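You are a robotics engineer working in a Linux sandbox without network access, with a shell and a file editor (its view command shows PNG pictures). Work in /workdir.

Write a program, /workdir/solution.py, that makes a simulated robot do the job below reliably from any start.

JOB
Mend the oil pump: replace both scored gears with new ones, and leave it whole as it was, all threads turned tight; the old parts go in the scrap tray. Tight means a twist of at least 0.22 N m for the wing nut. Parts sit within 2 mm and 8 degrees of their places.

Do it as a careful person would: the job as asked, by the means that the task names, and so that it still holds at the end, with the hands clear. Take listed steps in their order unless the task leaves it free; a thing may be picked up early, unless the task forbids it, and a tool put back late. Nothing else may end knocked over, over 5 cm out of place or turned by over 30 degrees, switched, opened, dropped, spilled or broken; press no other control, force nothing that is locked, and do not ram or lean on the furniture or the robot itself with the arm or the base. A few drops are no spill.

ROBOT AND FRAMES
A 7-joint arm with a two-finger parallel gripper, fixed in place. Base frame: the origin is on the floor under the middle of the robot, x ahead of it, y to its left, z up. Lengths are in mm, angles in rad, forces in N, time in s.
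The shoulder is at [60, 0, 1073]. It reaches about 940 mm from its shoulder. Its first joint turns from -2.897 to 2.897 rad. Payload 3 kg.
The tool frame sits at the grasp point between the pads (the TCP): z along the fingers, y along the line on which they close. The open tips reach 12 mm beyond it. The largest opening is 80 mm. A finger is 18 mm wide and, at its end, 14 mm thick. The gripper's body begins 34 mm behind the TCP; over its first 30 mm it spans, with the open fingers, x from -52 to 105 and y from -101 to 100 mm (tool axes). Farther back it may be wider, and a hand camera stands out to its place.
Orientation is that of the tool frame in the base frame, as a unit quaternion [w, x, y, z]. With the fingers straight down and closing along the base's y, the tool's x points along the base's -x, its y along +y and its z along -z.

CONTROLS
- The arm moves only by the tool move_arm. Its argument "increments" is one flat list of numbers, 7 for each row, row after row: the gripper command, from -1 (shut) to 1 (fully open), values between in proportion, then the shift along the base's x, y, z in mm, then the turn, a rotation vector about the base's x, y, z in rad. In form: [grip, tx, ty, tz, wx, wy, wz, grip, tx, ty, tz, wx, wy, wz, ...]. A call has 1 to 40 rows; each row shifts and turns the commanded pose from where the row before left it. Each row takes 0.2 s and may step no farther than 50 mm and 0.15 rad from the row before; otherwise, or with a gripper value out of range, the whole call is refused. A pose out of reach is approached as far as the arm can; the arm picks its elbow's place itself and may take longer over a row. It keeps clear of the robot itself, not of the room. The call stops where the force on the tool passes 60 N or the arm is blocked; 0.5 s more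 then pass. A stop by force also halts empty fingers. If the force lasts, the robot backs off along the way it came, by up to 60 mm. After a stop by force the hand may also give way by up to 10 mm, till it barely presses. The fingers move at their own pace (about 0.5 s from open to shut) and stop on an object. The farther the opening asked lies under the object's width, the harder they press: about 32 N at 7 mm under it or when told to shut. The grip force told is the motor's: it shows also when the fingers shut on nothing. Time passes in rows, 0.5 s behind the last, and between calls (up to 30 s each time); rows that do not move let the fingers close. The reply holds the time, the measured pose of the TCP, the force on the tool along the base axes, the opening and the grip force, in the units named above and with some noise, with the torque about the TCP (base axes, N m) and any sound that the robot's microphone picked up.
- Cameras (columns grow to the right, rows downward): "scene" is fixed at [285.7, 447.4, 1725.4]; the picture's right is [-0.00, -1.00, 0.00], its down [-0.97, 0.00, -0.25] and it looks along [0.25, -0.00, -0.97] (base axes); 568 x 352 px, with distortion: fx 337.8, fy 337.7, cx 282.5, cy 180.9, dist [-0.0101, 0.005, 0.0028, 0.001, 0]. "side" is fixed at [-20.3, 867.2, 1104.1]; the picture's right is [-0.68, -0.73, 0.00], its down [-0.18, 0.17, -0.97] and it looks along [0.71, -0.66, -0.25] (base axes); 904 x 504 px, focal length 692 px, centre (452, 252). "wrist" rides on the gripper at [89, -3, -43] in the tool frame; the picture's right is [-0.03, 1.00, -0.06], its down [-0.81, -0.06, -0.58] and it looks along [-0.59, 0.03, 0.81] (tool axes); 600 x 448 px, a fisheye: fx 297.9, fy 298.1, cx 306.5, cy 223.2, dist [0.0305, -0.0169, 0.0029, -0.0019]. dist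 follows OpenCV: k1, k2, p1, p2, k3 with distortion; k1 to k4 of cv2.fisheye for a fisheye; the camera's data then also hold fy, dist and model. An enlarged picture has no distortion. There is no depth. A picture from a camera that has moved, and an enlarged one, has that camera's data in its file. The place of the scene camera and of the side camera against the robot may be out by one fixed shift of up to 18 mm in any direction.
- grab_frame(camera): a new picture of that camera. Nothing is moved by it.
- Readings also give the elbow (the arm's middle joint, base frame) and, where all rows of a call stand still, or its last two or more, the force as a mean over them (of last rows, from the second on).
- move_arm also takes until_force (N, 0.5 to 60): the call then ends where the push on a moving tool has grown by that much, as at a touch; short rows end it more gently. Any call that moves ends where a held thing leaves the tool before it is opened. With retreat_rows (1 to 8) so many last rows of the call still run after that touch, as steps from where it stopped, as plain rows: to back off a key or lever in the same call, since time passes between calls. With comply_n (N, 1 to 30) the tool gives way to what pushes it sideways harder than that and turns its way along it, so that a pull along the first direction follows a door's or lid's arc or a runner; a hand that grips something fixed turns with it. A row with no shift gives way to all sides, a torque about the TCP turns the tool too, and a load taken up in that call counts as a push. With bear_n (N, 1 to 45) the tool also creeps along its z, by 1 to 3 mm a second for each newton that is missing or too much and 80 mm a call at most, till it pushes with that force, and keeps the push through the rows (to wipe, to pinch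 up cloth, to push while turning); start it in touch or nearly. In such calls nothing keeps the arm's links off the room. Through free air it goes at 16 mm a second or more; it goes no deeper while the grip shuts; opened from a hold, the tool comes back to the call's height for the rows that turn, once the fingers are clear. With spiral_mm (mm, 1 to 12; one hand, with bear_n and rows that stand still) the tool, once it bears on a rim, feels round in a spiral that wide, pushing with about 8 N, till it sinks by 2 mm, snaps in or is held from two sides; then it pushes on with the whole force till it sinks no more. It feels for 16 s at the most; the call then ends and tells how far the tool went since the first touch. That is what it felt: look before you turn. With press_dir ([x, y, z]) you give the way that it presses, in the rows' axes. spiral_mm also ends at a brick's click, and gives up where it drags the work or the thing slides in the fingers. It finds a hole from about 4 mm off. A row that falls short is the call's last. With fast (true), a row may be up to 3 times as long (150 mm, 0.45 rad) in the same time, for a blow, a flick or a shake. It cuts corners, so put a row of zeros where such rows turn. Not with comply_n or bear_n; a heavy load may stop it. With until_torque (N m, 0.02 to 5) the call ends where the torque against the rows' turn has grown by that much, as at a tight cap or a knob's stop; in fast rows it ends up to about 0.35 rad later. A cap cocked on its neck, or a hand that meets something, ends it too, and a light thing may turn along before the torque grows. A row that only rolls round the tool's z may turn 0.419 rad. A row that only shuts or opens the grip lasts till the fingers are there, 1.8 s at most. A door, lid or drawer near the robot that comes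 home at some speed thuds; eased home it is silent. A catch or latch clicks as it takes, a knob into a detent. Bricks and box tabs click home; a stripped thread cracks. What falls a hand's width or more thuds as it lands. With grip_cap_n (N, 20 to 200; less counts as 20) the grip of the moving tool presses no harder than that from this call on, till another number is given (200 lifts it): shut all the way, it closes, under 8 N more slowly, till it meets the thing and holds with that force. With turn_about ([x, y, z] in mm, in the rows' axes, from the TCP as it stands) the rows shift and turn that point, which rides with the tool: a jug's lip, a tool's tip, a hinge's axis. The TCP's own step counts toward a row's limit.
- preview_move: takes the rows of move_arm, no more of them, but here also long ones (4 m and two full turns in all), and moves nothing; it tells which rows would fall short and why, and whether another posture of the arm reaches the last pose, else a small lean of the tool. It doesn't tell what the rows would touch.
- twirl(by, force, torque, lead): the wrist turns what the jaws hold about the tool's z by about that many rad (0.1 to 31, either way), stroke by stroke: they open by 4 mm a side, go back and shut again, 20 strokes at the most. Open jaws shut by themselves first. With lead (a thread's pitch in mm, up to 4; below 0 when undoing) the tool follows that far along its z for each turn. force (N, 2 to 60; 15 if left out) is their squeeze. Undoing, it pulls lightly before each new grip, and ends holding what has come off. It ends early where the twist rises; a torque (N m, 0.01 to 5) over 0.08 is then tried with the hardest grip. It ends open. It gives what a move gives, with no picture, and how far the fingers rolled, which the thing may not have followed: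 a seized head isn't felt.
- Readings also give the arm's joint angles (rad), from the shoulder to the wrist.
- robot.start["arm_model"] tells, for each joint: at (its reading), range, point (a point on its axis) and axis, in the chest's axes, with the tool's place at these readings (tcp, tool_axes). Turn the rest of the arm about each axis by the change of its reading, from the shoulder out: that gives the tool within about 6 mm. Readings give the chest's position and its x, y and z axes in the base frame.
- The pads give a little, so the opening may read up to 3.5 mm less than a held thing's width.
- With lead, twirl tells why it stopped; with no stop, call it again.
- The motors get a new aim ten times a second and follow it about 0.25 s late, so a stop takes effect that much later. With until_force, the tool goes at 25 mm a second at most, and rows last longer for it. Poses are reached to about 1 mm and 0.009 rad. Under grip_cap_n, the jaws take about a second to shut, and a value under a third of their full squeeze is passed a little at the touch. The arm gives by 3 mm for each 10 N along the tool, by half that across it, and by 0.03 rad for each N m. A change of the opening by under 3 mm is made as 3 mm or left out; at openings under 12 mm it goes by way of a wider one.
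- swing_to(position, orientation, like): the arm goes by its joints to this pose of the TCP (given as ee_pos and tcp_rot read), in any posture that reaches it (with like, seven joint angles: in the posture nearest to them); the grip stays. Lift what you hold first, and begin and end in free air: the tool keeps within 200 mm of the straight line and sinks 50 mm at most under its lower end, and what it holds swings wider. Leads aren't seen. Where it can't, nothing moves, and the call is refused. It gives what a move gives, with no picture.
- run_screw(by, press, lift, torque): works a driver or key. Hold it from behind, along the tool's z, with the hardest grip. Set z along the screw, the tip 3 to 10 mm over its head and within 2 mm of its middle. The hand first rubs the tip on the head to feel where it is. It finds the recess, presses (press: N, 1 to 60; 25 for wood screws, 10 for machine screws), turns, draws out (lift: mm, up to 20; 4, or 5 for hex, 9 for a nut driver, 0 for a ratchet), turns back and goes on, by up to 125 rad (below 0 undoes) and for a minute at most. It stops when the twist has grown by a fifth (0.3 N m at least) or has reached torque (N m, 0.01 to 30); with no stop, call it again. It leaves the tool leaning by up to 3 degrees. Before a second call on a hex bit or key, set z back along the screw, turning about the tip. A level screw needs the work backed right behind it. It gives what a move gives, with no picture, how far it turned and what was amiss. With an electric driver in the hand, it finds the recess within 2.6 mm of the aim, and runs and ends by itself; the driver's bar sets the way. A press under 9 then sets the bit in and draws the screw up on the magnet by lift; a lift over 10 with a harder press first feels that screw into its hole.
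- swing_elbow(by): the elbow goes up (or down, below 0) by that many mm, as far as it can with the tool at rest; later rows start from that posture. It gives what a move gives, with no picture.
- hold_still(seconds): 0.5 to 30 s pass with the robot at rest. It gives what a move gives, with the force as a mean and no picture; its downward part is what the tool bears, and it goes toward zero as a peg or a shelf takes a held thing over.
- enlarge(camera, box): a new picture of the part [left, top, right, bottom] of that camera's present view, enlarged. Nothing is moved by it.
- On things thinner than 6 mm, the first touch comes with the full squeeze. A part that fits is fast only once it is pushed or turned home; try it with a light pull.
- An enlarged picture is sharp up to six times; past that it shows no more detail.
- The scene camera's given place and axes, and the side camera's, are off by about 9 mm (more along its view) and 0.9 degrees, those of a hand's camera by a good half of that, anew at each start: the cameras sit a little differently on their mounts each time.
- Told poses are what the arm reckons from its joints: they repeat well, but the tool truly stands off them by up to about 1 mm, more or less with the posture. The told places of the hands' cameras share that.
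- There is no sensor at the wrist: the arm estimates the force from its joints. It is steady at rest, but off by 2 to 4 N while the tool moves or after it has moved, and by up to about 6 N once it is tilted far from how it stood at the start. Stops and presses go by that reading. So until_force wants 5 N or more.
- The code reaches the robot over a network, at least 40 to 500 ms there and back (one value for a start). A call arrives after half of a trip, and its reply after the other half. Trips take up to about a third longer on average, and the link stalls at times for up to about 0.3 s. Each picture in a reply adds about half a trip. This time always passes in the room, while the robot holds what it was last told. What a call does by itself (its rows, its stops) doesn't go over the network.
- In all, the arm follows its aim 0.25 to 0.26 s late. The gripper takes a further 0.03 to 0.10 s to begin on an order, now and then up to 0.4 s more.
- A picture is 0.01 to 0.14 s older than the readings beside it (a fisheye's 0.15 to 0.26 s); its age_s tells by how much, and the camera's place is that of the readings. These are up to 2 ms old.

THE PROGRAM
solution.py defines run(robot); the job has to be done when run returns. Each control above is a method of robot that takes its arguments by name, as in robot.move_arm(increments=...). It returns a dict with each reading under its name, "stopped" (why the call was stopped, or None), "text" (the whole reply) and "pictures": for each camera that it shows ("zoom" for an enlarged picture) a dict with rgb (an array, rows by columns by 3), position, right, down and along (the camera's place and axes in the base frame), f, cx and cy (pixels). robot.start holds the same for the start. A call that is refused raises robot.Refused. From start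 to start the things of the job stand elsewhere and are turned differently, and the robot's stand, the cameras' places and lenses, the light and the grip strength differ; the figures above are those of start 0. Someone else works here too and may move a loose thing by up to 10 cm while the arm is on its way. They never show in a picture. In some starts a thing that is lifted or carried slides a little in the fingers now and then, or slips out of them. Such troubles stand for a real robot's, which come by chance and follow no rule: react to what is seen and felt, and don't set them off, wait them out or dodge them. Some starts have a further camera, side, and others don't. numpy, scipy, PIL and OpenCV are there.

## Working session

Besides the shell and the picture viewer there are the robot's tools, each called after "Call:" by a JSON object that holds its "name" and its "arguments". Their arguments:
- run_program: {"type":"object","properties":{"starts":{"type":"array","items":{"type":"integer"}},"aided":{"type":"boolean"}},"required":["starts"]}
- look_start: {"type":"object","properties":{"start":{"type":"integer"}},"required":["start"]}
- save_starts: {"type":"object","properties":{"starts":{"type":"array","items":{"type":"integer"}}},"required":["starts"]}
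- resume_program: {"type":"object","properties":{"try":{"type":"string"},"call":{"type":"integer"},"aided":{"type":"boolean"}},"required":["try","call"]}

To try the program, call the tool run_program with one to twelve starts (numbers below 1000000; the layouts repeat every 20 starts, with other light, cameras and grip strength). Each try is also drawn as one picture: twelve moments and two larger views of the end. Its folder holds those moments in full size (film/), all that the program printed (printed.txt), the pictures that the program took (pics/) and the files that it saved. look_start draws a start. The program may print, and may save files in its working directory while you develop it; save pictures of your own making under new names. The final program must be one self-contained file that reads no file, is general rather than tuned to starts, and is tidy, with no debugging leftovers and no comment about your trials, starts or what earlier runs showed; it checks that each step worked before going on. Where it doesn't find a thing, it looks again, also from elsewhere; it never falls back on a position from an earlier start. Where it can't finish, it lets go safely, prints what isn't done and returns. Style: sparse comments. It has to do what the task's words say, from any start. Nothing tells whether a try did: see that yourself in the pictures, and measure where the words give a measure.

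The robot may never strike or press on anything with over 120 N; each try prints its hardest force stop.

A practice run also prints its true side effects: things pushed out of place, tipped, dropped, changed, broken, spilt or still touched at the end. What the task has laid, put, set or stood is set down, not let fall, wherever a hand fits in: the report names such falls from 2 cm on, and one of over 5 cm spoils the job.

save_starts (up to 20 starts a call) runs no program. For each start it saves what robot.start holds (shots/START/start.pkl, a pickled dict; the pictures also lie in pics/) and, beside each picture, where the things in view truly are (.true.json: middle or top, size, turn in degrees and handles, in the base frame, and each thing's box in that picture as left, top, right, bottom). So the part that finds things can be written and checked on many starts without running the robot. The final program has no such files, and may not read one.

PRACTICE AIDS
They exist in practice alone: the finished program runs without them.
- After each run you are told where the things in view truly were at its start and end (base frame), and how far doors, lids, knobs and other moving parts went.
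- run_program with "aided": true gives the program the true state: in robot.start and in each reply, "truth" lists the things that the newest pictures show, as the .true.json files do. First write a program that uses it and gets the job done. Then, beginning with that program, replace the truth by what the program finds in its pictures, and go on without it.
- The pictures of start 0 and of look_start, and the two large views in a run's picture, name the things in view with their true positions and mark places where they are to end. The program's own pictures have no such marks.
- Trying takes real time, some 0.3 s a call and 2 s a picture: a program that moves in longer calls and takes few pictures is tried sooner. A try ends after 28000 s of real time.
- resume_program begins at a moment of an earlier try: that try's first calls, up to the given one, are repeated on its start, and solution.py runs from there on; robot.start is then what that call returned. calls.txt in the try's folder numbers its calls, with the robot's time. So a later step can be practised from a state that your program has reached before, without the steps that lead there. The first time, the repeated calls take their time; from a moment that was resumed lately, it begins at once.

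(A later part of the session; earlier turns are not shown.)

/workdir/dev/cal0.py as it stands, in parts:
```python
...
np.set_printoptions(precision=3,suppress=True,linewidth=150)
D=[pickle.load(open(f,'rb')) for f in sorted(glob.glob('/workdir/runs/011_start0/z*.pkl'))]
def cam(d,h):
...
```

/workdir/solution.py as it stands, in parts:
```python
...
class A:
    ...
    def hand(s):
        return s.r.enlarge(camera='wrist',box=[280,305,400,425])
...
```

View /workdir/v/a.png

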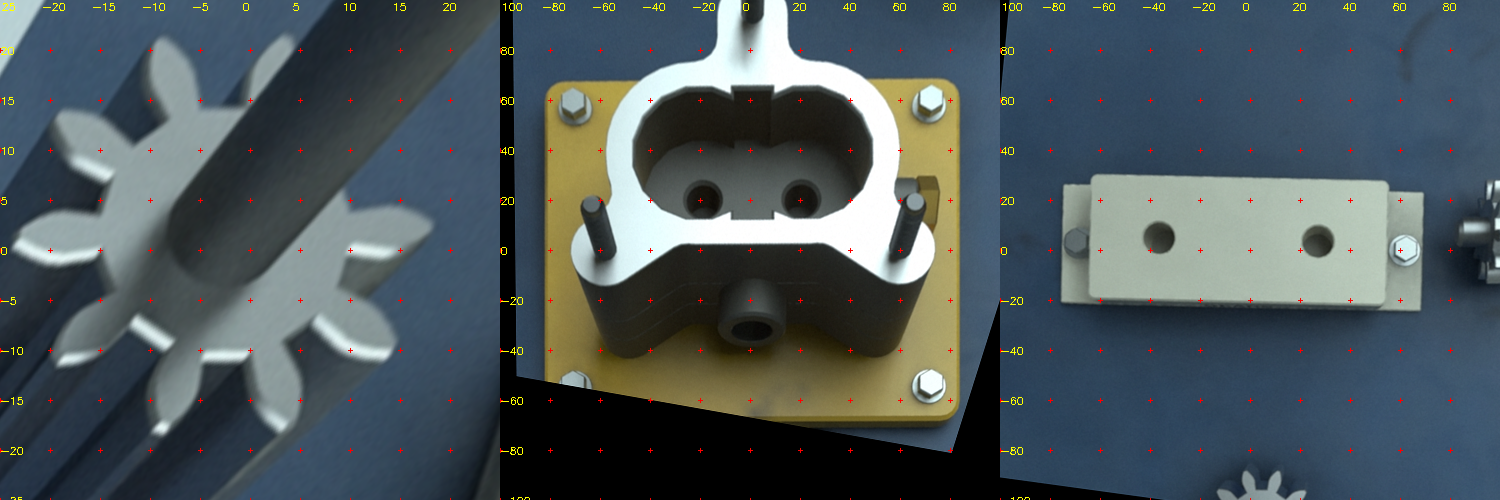

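View /workdir/v/b.png

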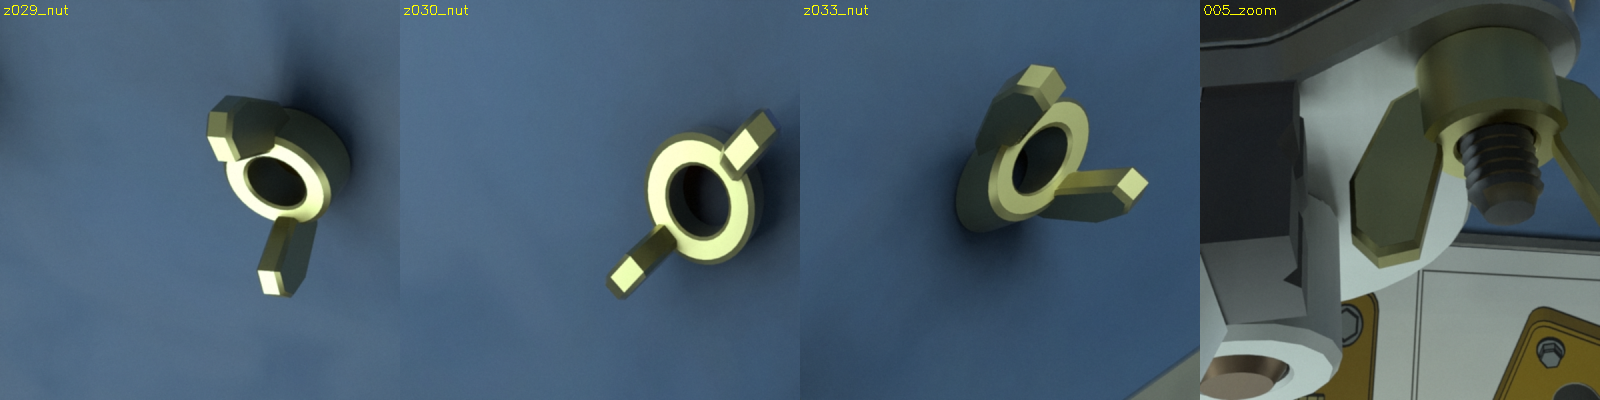

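```bash
cd /workdir; mkdir -p src
cat > src/p1_geometry.py <<'EOF'
"""Mend the oil pump: swap both scored gears for the new ones and close it again."""
import itertools

import cv2
import numpy as np
from scipy.spatial.transform import Rotation

PI = np.pi
UP = np.array([0.0, 0.0, 1.0])
FINGERS_DOWN = np.diag([-1.0, 1.0, -1.0])


class Trouble(Exception):
    """A step that could not be done."""


# ---------------------------------------------------------------- frames

def turn(vector):
    return cv2.Rodrigues(np.array(vector, float))[0]


def rotvec(matrix):
    return Rotation.from_matrix(matrix).as_rotvec()


def pose(position=(0, 0, 0), rotation=None):
    out = np.eye(4)
    out[:3, 3] = position
    if rotation is not None:
        out[:3, :3] = turn(rotation) if np.ndim(rotation) == 1 else rotation
    return out


def spin(angle):
    return pose(rotation=angle * UP)


def scaled(factor):
    return np.diag([factor, factor, factor, 1.0])


def raised(frame, height):
    return pose(height * UP) @ frame


def apply(frame, points):
    return np.asarray(points) @ frame[:3, :3].T + frame[:3, 3]


def unit(vectors):
    return vectors / (np.linalg.norm(vectors, axis=-1, keepdims=True) + 1e-12)


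def wrap(angle, period=2 * PI):
    return (angle + period / 2) % period - period / 2


def heading(vector):
    return np.arctan2(vector[1], vector[0])


def level(angle):
    return np.array([np.cos(angle), np.sin(angle), 0.0])


def tilt_of(frame):
    return np.arccos(np.clip(frame[2, 2], -1, 1))


def swing(source, target):
    """The shortest turn from one direction to another, as a rotation vector."""
    axis = np.cross(source, target)
    return unit(axis) * np.arctan2(np.linalg.norm(axis), np.dot(source, target))


def apart(first, second):
    return np.hypot(first[0] - second[0], first[1] - second[1])


inv = np.linalg.inv


# ---------------------------------------------------------------- shapes

class Loft:
    """An outline swept along z; levels are (z, inset) pairs. A hole is cut out of the others."""

    def __init__(self, outline, levels, frame=None, hole=False):
        self.outline = np.array(outline, float)
        self.levels = np.array(levels, float)
        self.frame = np.eye(4) if frame is None else frame
        self.hole = hole
        along = unit(np.roll(self.outline, -1, 0) - self.outline)
        out = np.c_[along[:, 1], -along[:, 0]]
        before = np.roll(out, 1, 0)
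        self.bend = np.sum(out * before, 1)
        mitre = (out + before) / (1 + self.bend)[:, None]
        self.rings = [apply(self.frame, np.c_[self.outline - inset * mitre, np.full(len(out), z)])
                      for z, inset in self.levels]

    def edges(self, step):
        """Rows of point, tangent, both face normals, and whether the edge is a crease."""
        axis = np.tile(self.frame[:3, 2], (len(self.outline), 1))
        walls = [unit(np.cross(np.roll(low, -1, 0) - low, high - low)) * (-1 if self.hole else 1)
                 for low, high in zip(self.rings, self.rings[1:])]
        faces = [-axis] + walls + [axis]
        rows = []
        for ring, below, above in zip(self.rings, faces, faces[1:]):
            side = np.roll(ring, -1, 0) - ring
            ends = np.r_[0, np.cumsum(np.linalg.norm(side, axis=1))]
            count = round(ends[-1] / step)
            at = (np.arange(count) + 0.41) * ends[-1] / count
            i = np.searchsorted(ends, at) - 1
            tangent = unit(side)[i]
            rows.append(np.c_[ring[i] + tangent * (at - ends[i])[:, None], tangent,
                              below[i], above[i], np.ones(count)])
        for low, high, wall in zip(self.rings, self.rings[1:], walls):
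            count = 0 if self.hole else int(np.linalg.norm(high[0] - low[0]) / step + 0.3)
            for share in (np.arange(count) + 0.5) / max(count, 1):
                rows.append(np.c_[low + share * (high - low), unit(high - low), wall,
                                  np.roll(wall, 1, 0), self.bend < 0.77])
        return np.vstack(rows)

    def depth(self, points):
        """How far inside the loft the points lie."""
        local = apply(inv(self.frame), points)
        corner = self.outline.min(0) - 3
        size = np.ceil((self.outline.max(0) + 3 - corner) * 5).astype(int)
        mask = np.zeros(size[::-1], np.uint8)
        cv2.fillPoly(mask, [np.round((self.outline - corner) * 5).astype(np.int32)], 1)
        field = (distance_inside(mask) - distance_inside(1 - mask) - 1) / 5
        cell = np.clip(np.round((local[:, :2] - corner) * 5).astype(int), 0, size - 1)
        z, inset = self.levels.T
        return np.minimum(field[cell[:, 1], cell[:, 0]] - np.interp(local[:, 2], z, inset),
                          np.minimum(local[:, 2] - z[0], z[-1] - local[:, 2]))


class Shape:
    """Edge samples of a part, with a voxel body that tells which of them are hidden."""

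    def __init__(self, lofts, step, voxel):
        self.voxel = voxel
        self.corners = np.vstack([ring for loft in lofts if not loft.hole for ring in loft.rings])
        self.low, self.high = self.corners.min(0) - voxel, self.corners.max(0) + voxel
        self.middle = (self.low + self.high) / 2
        self.radius = np.linalg.norm(self.corners - self.middle, axis=1).max()
        self.body = np.zeros(((self.high - self.low) / voxel).astype(int) + 2, bool)
        for loft in lofts:
            span = (np.vstack(loft.rings) - self.low) / voxel
            box = tuple(slice(max(int(a) - 1, 0), min(int(b) + 2, n))
                        for a, b, n in zip(span.min(0), span.max(0), self.body.shape))
            cells = np.mgrid[box]
            depth = loft.depth(cells.reshape(3, -1).T * voxel + self.low).reshape(cells.shape[1:])
            if loft.hole:
                self.body[box] &= depth < -0.8 * voxel
            else:
                self.body[box] |= depth > 0.7 * voxel
        rows = np.vstack([loft.edges(step) for loft in lofts])
        self.points, self.tangents, self.first, self.second = np.split(rows[:, :12], 4, axis=1)
        self.crease = rows[:, 12] > 0

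    def hides(self, points, eye):
        ray = eye - points
        length = np.linalg.norm(ray, axis=1)
        ray = ray / length[:, None] + 1e-9
        a, b = (self.low - points) / ray, (self.high - points) / ray
        enter = np.maximum(np.minimum(a, b).max(1), 0)
        leave = np.minimum(np.maximum(a, b).min(1), length)
        hidden = leave > enter
        if hidden.any():
            enter, leave = enter[hidden], leave[hidden]
            share = np.linspace(0, 1, int((leave - enter).max() / self.voxel / 2) + 2, dtype=np.float32)
            start = (points[hidden] + ray[hidden] * enter[:, None] - self.low) / self.voxel + 0.5
            run = ray[hidden] * (leave - enter)[:, None] / self.voxel
            cells = start.T.astype(np.float32)[..., None] + run.T.astype(np.float32)[..., None] * share
            hidden[hidden] = self.body[tuple(cells.astype(np.int32))].any(1)
        return hidden

    def visible(self, eye):
        ray = eye - self.points
        a, b = np.sum(ray * self.first, 1) > 0, np.sum(ray * self.second, 1) > 0
        index = np.flatnonzero(np.where(self.crease, a | b, a != b))
        return index[~self.hides(self.points[index], eye)]


def distance_inside(mask):
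    return cv2.distanceTransform(mask.astype(np.uint8), cv2.DIST_L2, cv2.DIST_MASK_PRECISE)


def arc(radius, centre=(0, 0), start=0, end=360, count=36):
    angles = np.radians(np.linspace(start, end, count, endpoint=end - start != 360))
    return np.c_[np.cos(angles), np.sin(angles)] * radius + centre


def rounded(half_x, half_y, radius):
    signs = [(1, 1), (-1, 1), (-1, -1), (1, -1)]
    return np.vstack([arc(radius, (sx * (half_x - radius), sy * (half_y - radius)), 90 * i, 90 * i + 90, 7)
                      for i, (sx, sy) in enumerate(signs)])


def mirrored(half):
    return np.vstack([half, np.array(half)[::-1] * (-1, 1)])


EOF
cat > src/p3_vision.py <<'EOF'
# ---------------------------------------------------------------- pictures

class View:
    """A pinhole picture. Its frame is the camera's told pose; tool is the pose of the hand."""

    def __init__(self, picture, tool=None, opening=None):
        self.rgb = np.ascontiguousarray(picture["rgb"], np.uint8)
        axes = np.array([picture["right"], picture["down"], picture["along"]], float).T
        self.frame = pose(picture["position"], rotvec(axes))
        self.f = float(picture["f"])
        self.centre = np.array([picture["cx"], picture["cy"]], float) - 0.5
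        self.size = np.array(self.rgb.shape[1::-1])
        self.tool, self.opening = tool, opening
        self.slopes = {}

    def pixels(self, points):
        """Pixels of points given in the camera's frame."""
        return points[..., :2] / np.maximum(points[..., 2:], 1e-3) * self.f + self.centre

    def project(self, points):
        return self.pixels(apply(inv(self.frame), points))

    def inside(self, pixels, margin=0):
        return np.all((pixels >= margin) & (pixels <= self.size - 1 - margin), axis=-1)

    def rays(self, pixels):
        flat = (np.asarray(pixels, float) - self.centre) / self.f
        return np.concatenate([flat, np.ones_like(flat[..., :1])], -1) @ self.frame[:3, :3].T

    def on_level(self, pixels, height):
        rays = self.rays(pixels)
        return self.frame[:3, 3] + rays * (height - self.frame[2, 3]) / rays[..., 2:]

    def slope(self, blur):
        if blur not in self.slopes:
            self.slopes[blur] = colour_slopes(self.rgb, blur)
        return self.slopes[blur]

    def profiles(self, pixels, normals, reach, blur):
        """Edge strength, in units of the picture's grain, along each normal."""
        gx, gy = self.slope(blur)
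        offsets = np.arange(-reach, reach + 1)
        line = pixels[:, None] + normals[:, None] * offsets[:, None]
        aside = (normals[:, ::-1] * (-1.5 * blur, 1.5 * blur))[:, None]
        maps = [(line + side * aside).astype(np.float32) for side in (-1, 0, 1)]
        sx, sy = (sum(cv2.remap(g, m, None, cv2.INTER_CUBIC) for m in maps) / 3 for g in (gx, gy))
        nx, ny = normals.T[:, :, None, None]
        across = np.linalg.norm(sx * nx + sy * ny, axis=2)
        return across, np.linalg.norm(sy * nx - sx * ny, axis=2)

    def nearest_edges(self, pixels, normals, spread):
        """Offset along each normal to the likeliest edge, and that edge's quality from 0 to 1."""
        reach = int(2 * spread.max()) + 2
        across, along = self.profiles(pixels, normals, reach, 1.1 if np.median(spread) < 5 else 2.0)
        left, mid, right = across[:, :-2], across[:, 1:-1], across[:, 2:]
        offsets = np.arange(1 - reach, reach) + (right - left) / np.maximum(2 * (2 * mid - left - right), 1e-6)
        clean = np.maximum(mid - 2 * along[:, 1:-1], 0) * ((mid > left) & (mid >= right))
        nearness = np.exp(-0.5 * np.minimum(np.abs(offsets) / spread[:, None], 6) ** 2)
        best = np.arange(len(mid)), np.argmax(clean / (clean + 3) * nearness, axis=1)
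        quality = clean[best] ** 2 / (clean[best] ** 2 + 1)
        return np.where(quality > 0, offsets[best], 0), quality


def colour_slopes(rgb, blur):
    image = cv2.GaussianBlur(np.sqrt(rgb.astype(np.float32) + 12), (0, 0), blur)
    gx, gy = cv2.Sobel(image, -1, 1, 0, scale=1 / 8), cv2.Sobel(image, -1, 0, 1, scale=1 / 8)
    grain = np.percentile(np.sqrt((gx[::3, ::3] ** 2 + gy[::3, ::3] ** 2).sum(2)), 35)
    floor = max(2.2 * grain, 0.05 / blur)
    return gx / floor, gy / floor


class Sight:
    """The visible edges of one shape in one view, each matched to an edge of the picture."""

    def __init__(self, view, shape, to_camera, screens, spread):
        index = shape.visible(inv(to_camera)[:3, 3])
        index = index[view.inside(view.pixels(apply(to_camera, shape.points[index])), 4)]
        for other, frame in screens:
            back = inv(frame)
            index = index[~other.hides(apply(back @ to_camera, shape.points[index]), back[:3, 3])]
        points = apply(to_camera, shape.points[index])
        run = view.pixels(points + shape.tangents[index] @ to_camera[:3, :3].T * 0.1) - view.pixels(points)
        keep = np.linalg.norm(run, axis=1) > 0.03 * view.f / points[:, 2]
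        self.view, self.index, points = view, index[keep], points[keep]
        self.points = shape.points[self.index]
        self.normals = unit(run[keep, ::-1] * (-1, 1))
        self.per_mm = view.f / points[:, 2]
        self.targets = view.pixels(points)
        self.quality = np.zeros(len(points))
        if len(points):
            spread = np.clip(spread * self.per_mm, 0.8, 25)
            offsets, self.quality = view.nearest_edges(self.targets, self.normals, spread)
            self.targets = self.targets + self.normals * offsets[:, None]

    def misses(self, to_camera):
        pixels = self.view.pixels(apply(to_camera, self.points))
        return np.sum((pixels - self.targets) * self.normals, axis=1) / self.per_mm

    def agreement(self, to_camera):
        slack = np.maximum(0.4, 1.2 / self.per_mm)
        return self.quality * np.exp(-0.5 * (self.misses(to_camera) / slack) ** 2)


def fit(pairs, frames_of, sigma, spreads, screens_of=lambda view: []):
    """Fits parameters so that the (view, shape) pairs lie on the pictures' edges.

    frames_of maps the parameters to each shape's pose in its camera; sigma is their prior
    deviation from zero. Returns the parameters and, for each pair, each edge's agreement.
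    """
    sigma = np.array(sigma, float)
    x = np.zeros(len(sigma))
    for spread in spreads:
        frames = frames_of(x)
        sights = []
        for i, (view, shape) in enumerate(pairs):
            others = [(s, f) for j, ((v, s), f) in enumerate(zip(pairs, frames)) if v is view and j != i]
            sights.append(Sight(view, shape, frames[i], others + screens_of(view), spread))

        def misses(at):
            return np.concatenate([s.misses(f) for s, f in zip(sights, frames_of(at))])

        quality = np.concatenate([s.quality for s in sights])
        miss = misses(x)
        jacobian = np.array([(misses(x + step * 1e-3) - miss) / 1e-3 for step in np.diag(sigma)]).T
        step = np.zeros(len(x))
        for width in (1.0, 0.7, 0.5):
            weight = quality / (1 + ((miss + jacobian @ step) / (width * spread)) ** 2) ** 2 / (2 * spread) ** 2
            weighted = jacobian.T * weight
            step = -np.linalg.solve(weighted @ jacobian + np.eye(len(x)), weighted @ miss + x / sigma)
        x = x + step * sigma
    return x, [s.agreement(f) for s, f in zip(sights, frames_of(x))]


def score_of(agreements):
    values = np.concatenate(agreements)
    return values.sum() / (len(values) + 10)


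def search(view, shape, guesses, reach, cell, screens=()):
    """Slides each guessed pose over the picture by up to reach mm, in steps of cell mm.

    Returns (match, guess, pixel of the shape's middle) for each guess, the best first.
    """
    back = inv(view.frame)
    shrink = min(1.0, apply(back @ guesses[0], shape.middle)[2] / view.f / cell)
    size = np.maximum(np.round(view.size * shrink).astype(int), 8)
    shrink = size / view.size
    gx, gy = colour_slopes(cv2.resize(view.rgb, tuple(size.tolist()), interpolation=cv2.INTER_AREA), 0.7)
    span = int(reach / cell) + 1
    maps = []
    for angle in np.arange(12) * PI / 12:
        c, s = np.float32(np.cos(angle)), np.float32(np.sin(angle))
        clean = np.linalg.norm(gx * c + gy * s, axis=2) - 1.5 * np.linalg.norm(gy * c - gx * s, axis=2)
        clean = np.maximum(clean, 0) ** 2
        response = cv2.GaussianBlur(clean / (clean + 2), (0, 0), 0.8)
        response -= 0.6 * cv2.GaussianBlur(response, (0, 0), 4)
        maps.append(np.pad(response, span))
    found = []
    for guess in guesses:
        to_camera = back @ guess
        index = shape.visible(inv(to_camera)[:3, 3])
        index = index[::len(index) // 260 + 1]
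        for other, frame in screens:
            index = index[~other.hides(apply(inv(frame) @ to_camera, shape.points[index]), inv(frame)[:3, 3])]
        points = apply(to_camera, shape.points[index])
        pixels = view.pixels(points)
        run = view.pixels(points + shape.tangents[index] @ to_camera[:3, :3].T * 0.1) - pixels
        bins = np.round(np.arctan2(run[:, 0], -run[:, 1]) * 12 / PI).astype(int) % 12
        cells = ((pixels + 0.5) * shrink).astype(int)
        total = np.zeros((2 * span + 1, 2 * span + 1), np.float32)
        keep = view.inside(pixels)
        for b, (col, row) in zip(bins[keep].tolist(), cells[keep].tolist()):
            total += maps[b][row:row + 2 * span + 1, col:col + 2 * span + 1]
        _, best, _, where = cv2.minMaxLoc(total)
        middle = view.pixels(apply(to_camera, shape.middle)) + (np.array(where) - span) / shrink
        found.append((best / (len(index) + 20), guess, middle))
    return sorted(found, key=lambda item: -item[0])


EOF
cat > dev/dims.py <<'EOF'
import sys,pickle,glob,time
exec(open('/workdir/src/p1_geometry.py').read()); exec(open('/workdir/src/p3_vision.py').read())
np.set_printoptions(precision=3,suppress=True,linewidth=150)
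D=[pickle.load(open(f,'rb')) for f in sorted(glob.glob('/workdir/runs/011_start0/z*.pkl'))]
D3=[pickle.load(open(f,'rb')) for f in sorted(glob.glob('/workdir/runs/003_start0/z*.pkl'))]
V=[View(d['z'],pose(d['pos'],d['rot'])) for d in D]; V3=[View(d['z'],pose(d['pos'],d['rot'])) for d in D3]
def overlay(view,items,zoom=1,spread=0.5):
    im=cv2.resize(view.rgb[:,:,::-1],None,fx=zoom,fy=zoom,interpolation=cv2.INTER_CUBIC).copy()
    for i,(s,f) in enumerate(items):
        S=Sight(view,s,f,items[:i]+items[i+1:],spread)
        for p,a in zip(view.pixels(apply(f,S.points)),S.agreement(f)):
            cv2.circle(im,tuple(np.round(((p+.5)*zoom-.5)*8).astype(int).tolist()),7,(0,255,0) if a>.5 else (0,0,255),-1,cv2.LINE_AA,3)
    return im
def joint(P,free,model,spreads,sig={}):
    """P dict; model(P)->list of (view,lofts,step,voxel,to_camera)"""
    P0=dict(P)
    for sp in spreads:
        M=model(P); cache={}
        for v,l,st,vx,f in M:
            if id(l) not in cache: cache[id(l)]=Shape(l,st,vx)
        S=[Sight(v,cache[id(l)],f,[(cache[id(m[1])],m[4]) for j,m in enumerate(M) if m[0] is v and j!=i],sp) for i,(v,l,st,vx,f) in enumerate(M)]
        def res(P):
            out=[];c={};M2=model(P)
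            for s,(v,l,st,vx,f),m in zip(S,M2,M):
                if id(l) not in c: c[id(l)]=np.vstack([x.edges(st) for x in l])[:,:3]
                if len(c[id(l)])!=len(cache[id(m[1])].points): return None
                s.points=c[id(l)][s.index]; out.append(s.misses(f))
            return np.concatenate(out)
        r=res(P); q=np.concatenate([s.quality for s in S]); J=[]
        for n in free:
            for e in (1e-5,-1e-5):
                r2=res({**P,n:P[n]+e})
                if r2 is not None: break
            J.append((r2-r)/e)
        J=np.array(J).T; d=np.zeros(len(free)); s=np.array([sig.get(n,2.) for n in free])
        for w in (1,.7,.5):
            W=q/(1+((r+J@d)/(w*sp))**2)**2/sp**2
            d=-np.linalg.solve((J.T*W)@J+np.diag(1/s**2),(J.T*W)@r+np.array([P[n]-P0[n] for n in free])/s**2)
        for n,x in zip(free,d): P[n]+=x
    print('score',[round(score_of([s.agreement(m[4])]),2) for s,m in zip(S,M)]); print({k:round(float(P[k]),3) for k in free})
    return [(m[0],cache[id(m[1])],m[4]) for m in M]
def camframe(v,P): return v.tool@pose([P['hx'],P['hy'],P['hz']])@pose([90,-4,-42.5],np.array([P['ha'],P['hb'],P['hc']])/100)@pose([-90,4,42.5])@inv(v.tool)@v.frame
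def draw(M,views,out,zoom=1):
    cv2.imwrite(out,np.hstack([overlay(v,[(s,f) for w,s,f in M if w is v],zoom) for v in views]))
EOF
cat > dev/d1.py <<'EOF'
from dims import *
def flange(P):
    R,r,fl,g=P['R'],P['r'],P['fl'],P['g']; sx,sy,ty=P['sx'],P['sy'],P['ty']
    a=np.degrees(np.arctan2(sy,sx)); d=level(np.radians(a))[:2]; n=np.array([-d[1],d[0]])
    c1=-n*(r+fl); c1=c1+d*(-(R+fl)-c1[1])/d[1]
    b=n*(r+fl)-[g,0]; t=-b@d+np.sqrt((b@d)**2-b@b+(R+fl)**2); c2=n*(r+fl)+d*t; a2=np.degrees(heading(c2-[g,0]))
    c3=(r+fl,R+fl)
    if P.get('pr'): print(c1,c2,c3,a,a2)
    return mirrored(np.vstack([arc(fl,c1,90,90+a,3),arc(r,(sx,sy),a-90,a+90,15),arc(fl,c2,270+a,180+a2,6),arc(R,(g,0),a2+4,88,16),arc(fl,c3,262,180,6),arc(r,(0,ty),0,84,8)]))
def pump(P,opened):
    L=[Loft(rounded(P['px'],P['py'],P['pr0']),[(0,0),(P['pz']-P['pc'],0),(P['pz'],P['pc'])]),Loft(flange(P),[(P['pz'],0),(61.9,0)])]
    for sx,sy in itertools.product((1,-1),(1,-1)):
        L.append(Loft(arc(P['wr'],(sx*P['bx'],sy*P['by'])),[(P['pz'],0),(P['wz'],0)]))
    for c in [(-P['sx'],P['sy']),(P['sx'],P['sy']),(0,P['ty'])]:
        L.append(Loft(arc(P['str'],c,count=24),[(61.9 if opened else 80,0),(P['stz']-P['stc'],0),(P['stz'],P['sti'])]))
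    if opened:
        L.append(Loft(mirrored(arc(P['cav'],(P['g'],0),-101.25,101.25,10)),[(P['floor'],P['cavi']),(61.9,0)],hole=True))
        for s in (1,-1): L.append(Loft(arc(P['bore'],(s*P['g'],0)),[(P['floor']-1,1),(P['floor'],0)],hole=True))
    return L
def cover(P,holes):
    L=[Loft(flange(P),[(0,0),(P['ct']-P['cc'],0),(P['ct'],P['cc'])]),Loft(rounded(P['bl'],P['bw'],P['bw']-.01),[(P['ct'],0),(P['bt']-P['bc'],0),(P['bt'],P['bc'])])]
    for s in (1,-1): L.append(Loft(arc(P['bh'],(s*P['g'],0)),[(0,0),(P['bt'],0)],hole=True))
    if holes:
        for c in [(-P['sx'],P['sy']),(P['sx'],P['sy']),(0,P['ty'])]: L.append(Loft(arc(P['sh'],c),[(0,0),(P['ct'],0)],hole=True))
    return L
P=dict(hx=-2.65,hy=-9.6,hz=-1.1,ha=.6,hb=-.5,hc=-1.3,x=615.5,y=342.4,z=741.3,yaw=-48.4,k=1.027,R=30.6,r=11.6,fl=8,g=17.68,sx=48.5,sy=-32.05,ty=45.7,px=82.5,py=68,pr0=8,pz=9,pc=.8,wr=6.8,bx=71.3,by=56.3,wz=10.2,
 str=3.9,stz=86,stc=2,sti=1.4,cav=22.6,floor=38,cavi=0,bore=7.2,ct=7,cc=.8,bl=29.6,bw=11.7,bt=24.3,bc=.8,bh=6.3,sh=4.5,cx=430.3,cy=330.7,cz=741,cyaw=-48.5)
def model(P):
    a,b,c,d=pump(P,1),pump(P,0),cover(P,0),cover(P,1); F=pose([P['x'],P['y'],P['z']],UP*np.radians(P['yaw']))@scaled(P['k']); M=[]
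    C=pose([P['cx'],P['cy'],P['cz']],UP*np.radians(P['cyaw']))@scaled(P['k'])
    for v in V[17:24]: M.append((v,a,2,1.,inv(camframe(v,P))@F))
    for v in V[:7]: M+=[(v,b,2,1.,inv(camframe(v,P))@F),(v,c,1.5,.7,inv(camframe(v,P))@F@pose([0,0,61.9]))]
    for v in V[24:29]: M.append((v,d,1.5,.7,inv(camframe(v,P))@C))
    return M
if __name__=='__main__':
    joint(P,'hx hy hz ha hb hc x y z yaw cx cy cz cyaw'.split(),model,[2,1.5,1])
    M=joint(P,[n for n in P if n!='k'],model,[1.5,1,1,.7,.5,.5,.35,.35])
    flange({**P,'pr':1}); pickle.dump(P,open('P1.pkl','wb'))
    draw(M,[V[18],V[0],V[25]],'/workdir/v/a.png')
EOF
cd dev; time python3 d1.py
```

```text
score [np.float64(0.61), np.float64(0.68), np.float64(0.62), np.float64(0.58), np.float64(0.62), np.float64(0.59), np.float64(0.66), np.float64(0.56), np.float64(0.62), np.float64(0.59), np.float64(0.6), np.float64(0.57), np.float64(0.58), np.float64(0.56), np.float64(0.59), np.float64(0.56), np.float64(0.58), np.float64(0.5), np.float64(0.58), np.float64(0.7), np.float64(0.57), np.float64(0.61), np.float64(0.66), np.float64(0.68), np.float64(0.71), np.float64(0.61)]
{'hx': -2.759, 'hy': -9.906, 'hz': 2.281, 'ha': -0.236, 'hb': -0.502, 'hc': -0.325, 'x': 615.149, 'y': 341.901, 'z': 740.123, 'yaw': -48.98, 'cx': 430.399, 'cy': 330.493, 'cz': 739.103, 'cyaw': -49.099}
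score [np.float64(0.71), np.float64(0.73), np.float64(0.75), np.float64(0.69), np.float64(0.78), np.float64(0.66), np.float64(0.82), np.float64(0.71), np.float64(0.66), np.float64(0.72), np.float64(0.66), np.float64(0.7), np.float64(0.65), np.float64(0.71), np.float64(0.66), np.float64(0.75), np.float64(0.69), np.float64(0.71), np.float64(0.63), np.float64(0.83), np.float64(0.6), np.float64(0.67), np.float64(0.72), np.float64(0.75), np.float64(0.72), np.float64(0.55)]
{'hx': -2.728, 'hy': -9.945, 'hz': 1.407, 'ha': -0.287, 'hb': -0.535, 'hc': -0.249, 'x': 615.128, 'y': 341.873, 'z': 740.518, 'yaw': -49.039, 'R': 30.439, 'r': 11.657, 'fl': 7.635, 'g': 17.963, 'sx': 48.368, 'sy': -31.991, 'ty': 45.442, 'px': 82.548, 'py': 67.983, 'pr0': 8.166, 'pz': 8.583, 'pc': 0.004, 'wr': 6.509, 'bx': 69.859, 'by': 55.339, 'wz': 11.425, 'str': 3.783, 'stz': 85.688, 'stc': 2.148, 'sti': 1.257, 'cav': 22.113, 'floor': 38.866, 'cavi': 0.734, 'bore': 7.1, 'ct': 7.211, 'cc': 0.348, 'bl': 29.998, 'bw': 11.604, 'bt': 24.728, 'bc': 1.128, 'bh': 6.232, 'sh': 4.302, 'cx': 430.537, 'cy': 330.617, 'cz': 739.335, 'cyaw': -49.12}
[ 22.594 -38.074] [ 53.917 -12.531] (np.float64(19.29221715138785), np.float64(38.07443900219627)) -33.48115414651345 -19.215098484351174
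real	0m10.603s
user	0m13.317s
sys	0m0.690s
```

View /workdir/v/a.png

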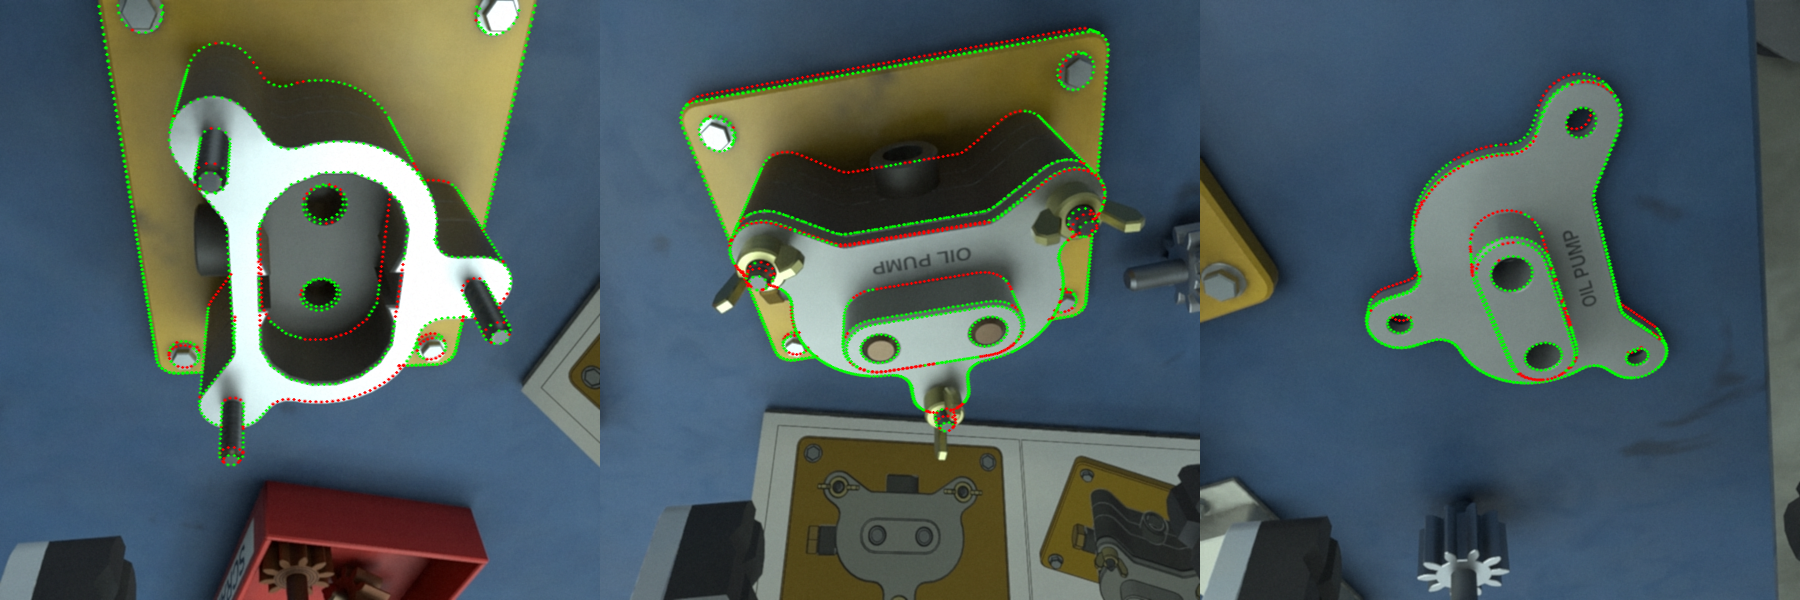

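```bash
cd /workdir/dev; sed -i "s/print('score',\[round(score_of(\[s.agreement(m\[4\])\]),2) for/print('score',*[round(score_of([s.agreement(m[4])]),2) for/; s/print({k:round(float(P\[k\]),3) for k in free})/print(' '.join('%s=%.2f'%(k,P[k]) for k in free if k[0]!='_'))/" dims.py; cat > d2.py <<'EOF'
from d1 import *
P=pickle.load(open('P1.pkl','rb')); P.update(pc=.8,pz=9,p0=0.)
_p=pump
def pump2(P,o):
    L=_p(P,o); L[0]=Loft(rounded(P['px'],P['py'],P['pr0']),[(P['p0'],0),(P['pz']-P['pc'],0),(P['pz'],P['pc'])]); return L
ids=[*range(7),*range(9,14),*range(17,29)]
for i in range(len(V)):
    for c in 'xyz': P[f'_{i}{c}']=0.
def cf(i,P): return pose([P[f'_{i}{c}'] for c in 'xyz'])@camframe(V[i],P)
def gear(P):
    t=np.array([(P['r0'],P['w0']),(16,P['w1']),(18.5,P['w2']),(P['r3'],P['w3'])]); t=np.vstack([t*(1,-1),t[::-1]])
    o=np.vstack([t@turn(UP*i*PI/5)[:2,:2].T for i in range(10)])
    return [Loft(o,[(P['g0'],0),(P['g1'],0)]),Loft(arc(P['gr']),[(0,P['gc']),(P['gcz'],0),(P['g0'],0)]),Loft(arc(P['gr']),[(P['g1'],0),(P['g2']-P['gcz'],0),(P['g2'],P['gc'])])]
def nut(P):
    w=np.array([(P[f'n{i}x'],P[f'n{i}z']) for i in range(7)]); h=P['nt']
    L=[Loft(arc(P['nr']),[(0,0),(P['nh']-P['nc'],0),(P['nh'],P['nc'])])]
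    for a in (0,PI): L.append(Loft(w,[(-h,0),(h,0)],spin(a)@pose(rotation=(PI/2,0,0))))
    return L+[Loft(arc(P['nb']),[(0,0),(P['nh'],0)],hole=True)]
P.update(r0=12.1,w0=2.1,w1=2.5,w2=1.8,r3=20.5,w3=.6,g0=12,g1=34.5,g2=60.1,gr=5.8,gc=1.4,gcz=1.6,gz=27.1,ga=0,gb=18,g1x=-17.7,g1y=0,g2x=17.7,g2y=0,Gx=400,Gy=470,Gz=740,Ga=61,
 nr=7.45,nh=9.8,nc=.8,nb=4.1,nt=1.5,Nx=518,Ny=190,Nz=740,Na=-123)
for i,(x,z) in enumerate([(6,2),(9,3),(15.5,12),(15.5,17),(13.5,19.65),(10.5,19.65),(5.5,9.8)]): P[f'n{i}x']=x; P[f'n{i}z']=z
for i,a in enumerate([0,200,72]): P[f'na{i}']=a; P[f'nz{i}']=69+[0,.7,1.5][i]
def model(P):
    a,b,c,d,g,n=pump2(P,1),pump2(P,0),cover(P,0),cover(P,1),gear(P),nut(P); K=scaled(P['k']); F=pose([P['x'],P['y'],P['z']],UP*np.radians(P['yaw']))@K; M=[]
    C=pose([P['cx'],P['cy'],P['cz']],UP*np.radians(P['cyaw']))@K
    for i in [*range(9,14),*range(17,24)]: M.append((V[i],a,2,1.,inv(cf(i,P))@F))
    for i in range(9,14):
        T=inv(cf(i,P))@F
        M+=[(V[i],g,1,.5,T@pose([P['g1x'],P['g1y'],P['gz']],UP*np.radians(P['ga']))),(V[i],g,1,.5,T@pose([P['g2x'],P['g2y'],P['gz']],UP*np.radians(P['gb'])))]
    for i in range(7):
        T=inv(cf(i,P))@F; M+=[(V[i],b,2,1.,T),(V[i],c,1.5,.7,T@pose([0,0,61.9]))]
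        for j,s in enumerate([(-P['sx'],P['sy']),(P['sx'],P['sy']),(0,P['ty'])]): M.append((V[i],n,.7,.4,T@pose([*s,P[f'nz{j}']],UP*np.radians(P[f'na{j}']))))
    for i in range(24,29): M.append((V[i],d,1.5,.7,inv(cf(i,P))@C))
    for i in range(29,34): M.append((V[i],n,.7,.4,inv(cf(i,P))@pose([P['Nx'],P['Ny'],P['Nz']],UP*np.radians(P['Na']))@K))
    for i in range(34,39): M.append((V[i],g,1,.5,inv(cf(i,P))@pose([P['Gx'],P['Gy'],P['Gz']],UP*np.radians(P['Ga']))@K))
    return M
if __name__=='__main__':
    sig={n:.03 for n in P if n[0]=='_'}
    joint(P,'Gx Gy Gz Ga Nx Ny Nz Na'.split(),model,[2,1.5,1])
    M=joint(P,[n for n in P if n not in('k','pc','n0x','n0z')],model,[1,1,.7,.5,.5,.35,.35,.25,.25],sig)
    pickle.dump(P,open('P2.pkl','wb'))
    print(np.array([[P[f'_{i}{c}'] for c in 'xyz'] for i in [*range(7),*range(17,24)]]).T.round(2))
    draw(M,[V[29],V[33],V[34]],'/workdir/v/a.png',0.9)
EOF
time python3 d2.py
```

```text
score 0.66 0.65 0.72 0.64 0.72 0.64 0.67 0.67 0.63 0.7 0.63 0.73 0.55 0.53 0.49 0.56 0.58 0.55 0.59 0.62 0.64 0.64 0.57 0.68 0.42 0.48 0.45 0.62 0.68 0.49 0.52 0.49 0.59 0.67 0.51 0.49 0.49 0.58 0.69 0.52 0.47 0.46 0.61 0.7 0.46 0.48 0.47 0.53 0.7 0.42 0.55 0.37 0.71 0.63 0.44 0.47 0.52 0.67 0.71 0.75 0.71 0.55 0.66 0.62 0.59 0.57 0.54 0.6 0.64 0.63 0.64 0.61
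Gx=400.36 Gy=469.35 Gz=739.65 Ga=59.53 Nx=518.15 Ny=189.78 Nz=740.02 Na=-123.57
score 0.72 0.71 0.75 0.7 0.75 0.68 0.7 0.7 0.65 0.73 0.7 0.75 0.6 0.57 0.58 0.61 0.6 0.61 0.61 0.65 0.76 0.76 0.62 0.67 0.57 0.62 0.49 0.66 0.71 0.61 0.53 0.58 0.63 0.69 0.58 0.66 0.6 0.63 0.71 0.6 0.59 0.62 0.68 0.7 0.61 0.63 0.53 0.61 0.71 0.54 0.61 0.39 0.77 0.65 0.5 0.6 0.66 0.67 0.73 0.75 0.73 0.53 0.85 0.8 0.8 0.68 0.8 0.75 0.72 0.79 0.71 0.67
hx=-2.73 hy=-9.85 hz=1.25 ha=-0.27 hb=-0.52 hc=-0.24 x=615.04 y=341.90 z=740.68 yaw=-49.05 R=30.38 r=11.59 fl=7.92 g=18.17 sx=48.47 sy=-32.02 ty=45.54 px=82.59 py=67.98 pr0=8.33 pz=9.47 wr=6.56 bx=69.87 by=55.31 wz=11.18 str=3.76 stz=85.43 stc=2.01 sti=1.25 cav=21.87 floor=38.76 cavi=0.62 bore=7.10 ct=7.12 cc=0.34 bl=30.05 bw=11.67 bt=24.77 bc=1.16 bh=6.29 sh=4.28 cx=430.49 cy=330.64 cz=739.49 cyaw=-49.11 p0=-0.77 r0=12.55 w0=1.91 w1=2.45 w2=1.89 r3=20.52 w3=0.63 g0=12.33 g1=34.79 g2=60.54 gr=5.71 gc=1.39 gcz=1.85 gz=26.62 ga=-0.01 gb=17.94 g1x=-17.65 g1y=0.20 g2x=17.71 g2y=0.13 Gx=400.22 Gy=469.56 Gz=739.29 Ga=59.58 nr=7.80 nh=8.91 nc=0.77 nb=4.52 nt=1.29 Nx=518.31 Ny=189.60 Nz=740.76 Na=-122.84 n1x=10.43 n1z=3.36 n2x=15.28 n2z=11.54 n3x=15.49 n3z=16.54 n4x=13.18 n4z=19.09 n5x=9.15 n5z=18.50 n6x=5.97 n6z=9.83 na0=-0.02 nz0=69.98 na1=200.05 nz1=70.71 na2=71.89 nz2=71.60
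[[ 0.02  0.07 -0.05 -0.02  0.03  0.03  0.01 -0.04 -0.1   0.01 -0.01  0.03  0.04 -0.01]
 [-0.03  0.03 -0.02 -0.01  0.05 -0.05 -0.05  0.08 -0.    0.02  0.09 -0.04 -0.07  0.04]
 [-0.01  0.01 -0.02 -0.03  0.06 -0.    0.01 -0.01 -0.04  0.02 -0.01  0.01 -0.03  0.01]]
real	0m52.186s
user	0m56.174s
sys	0m1.951s
```

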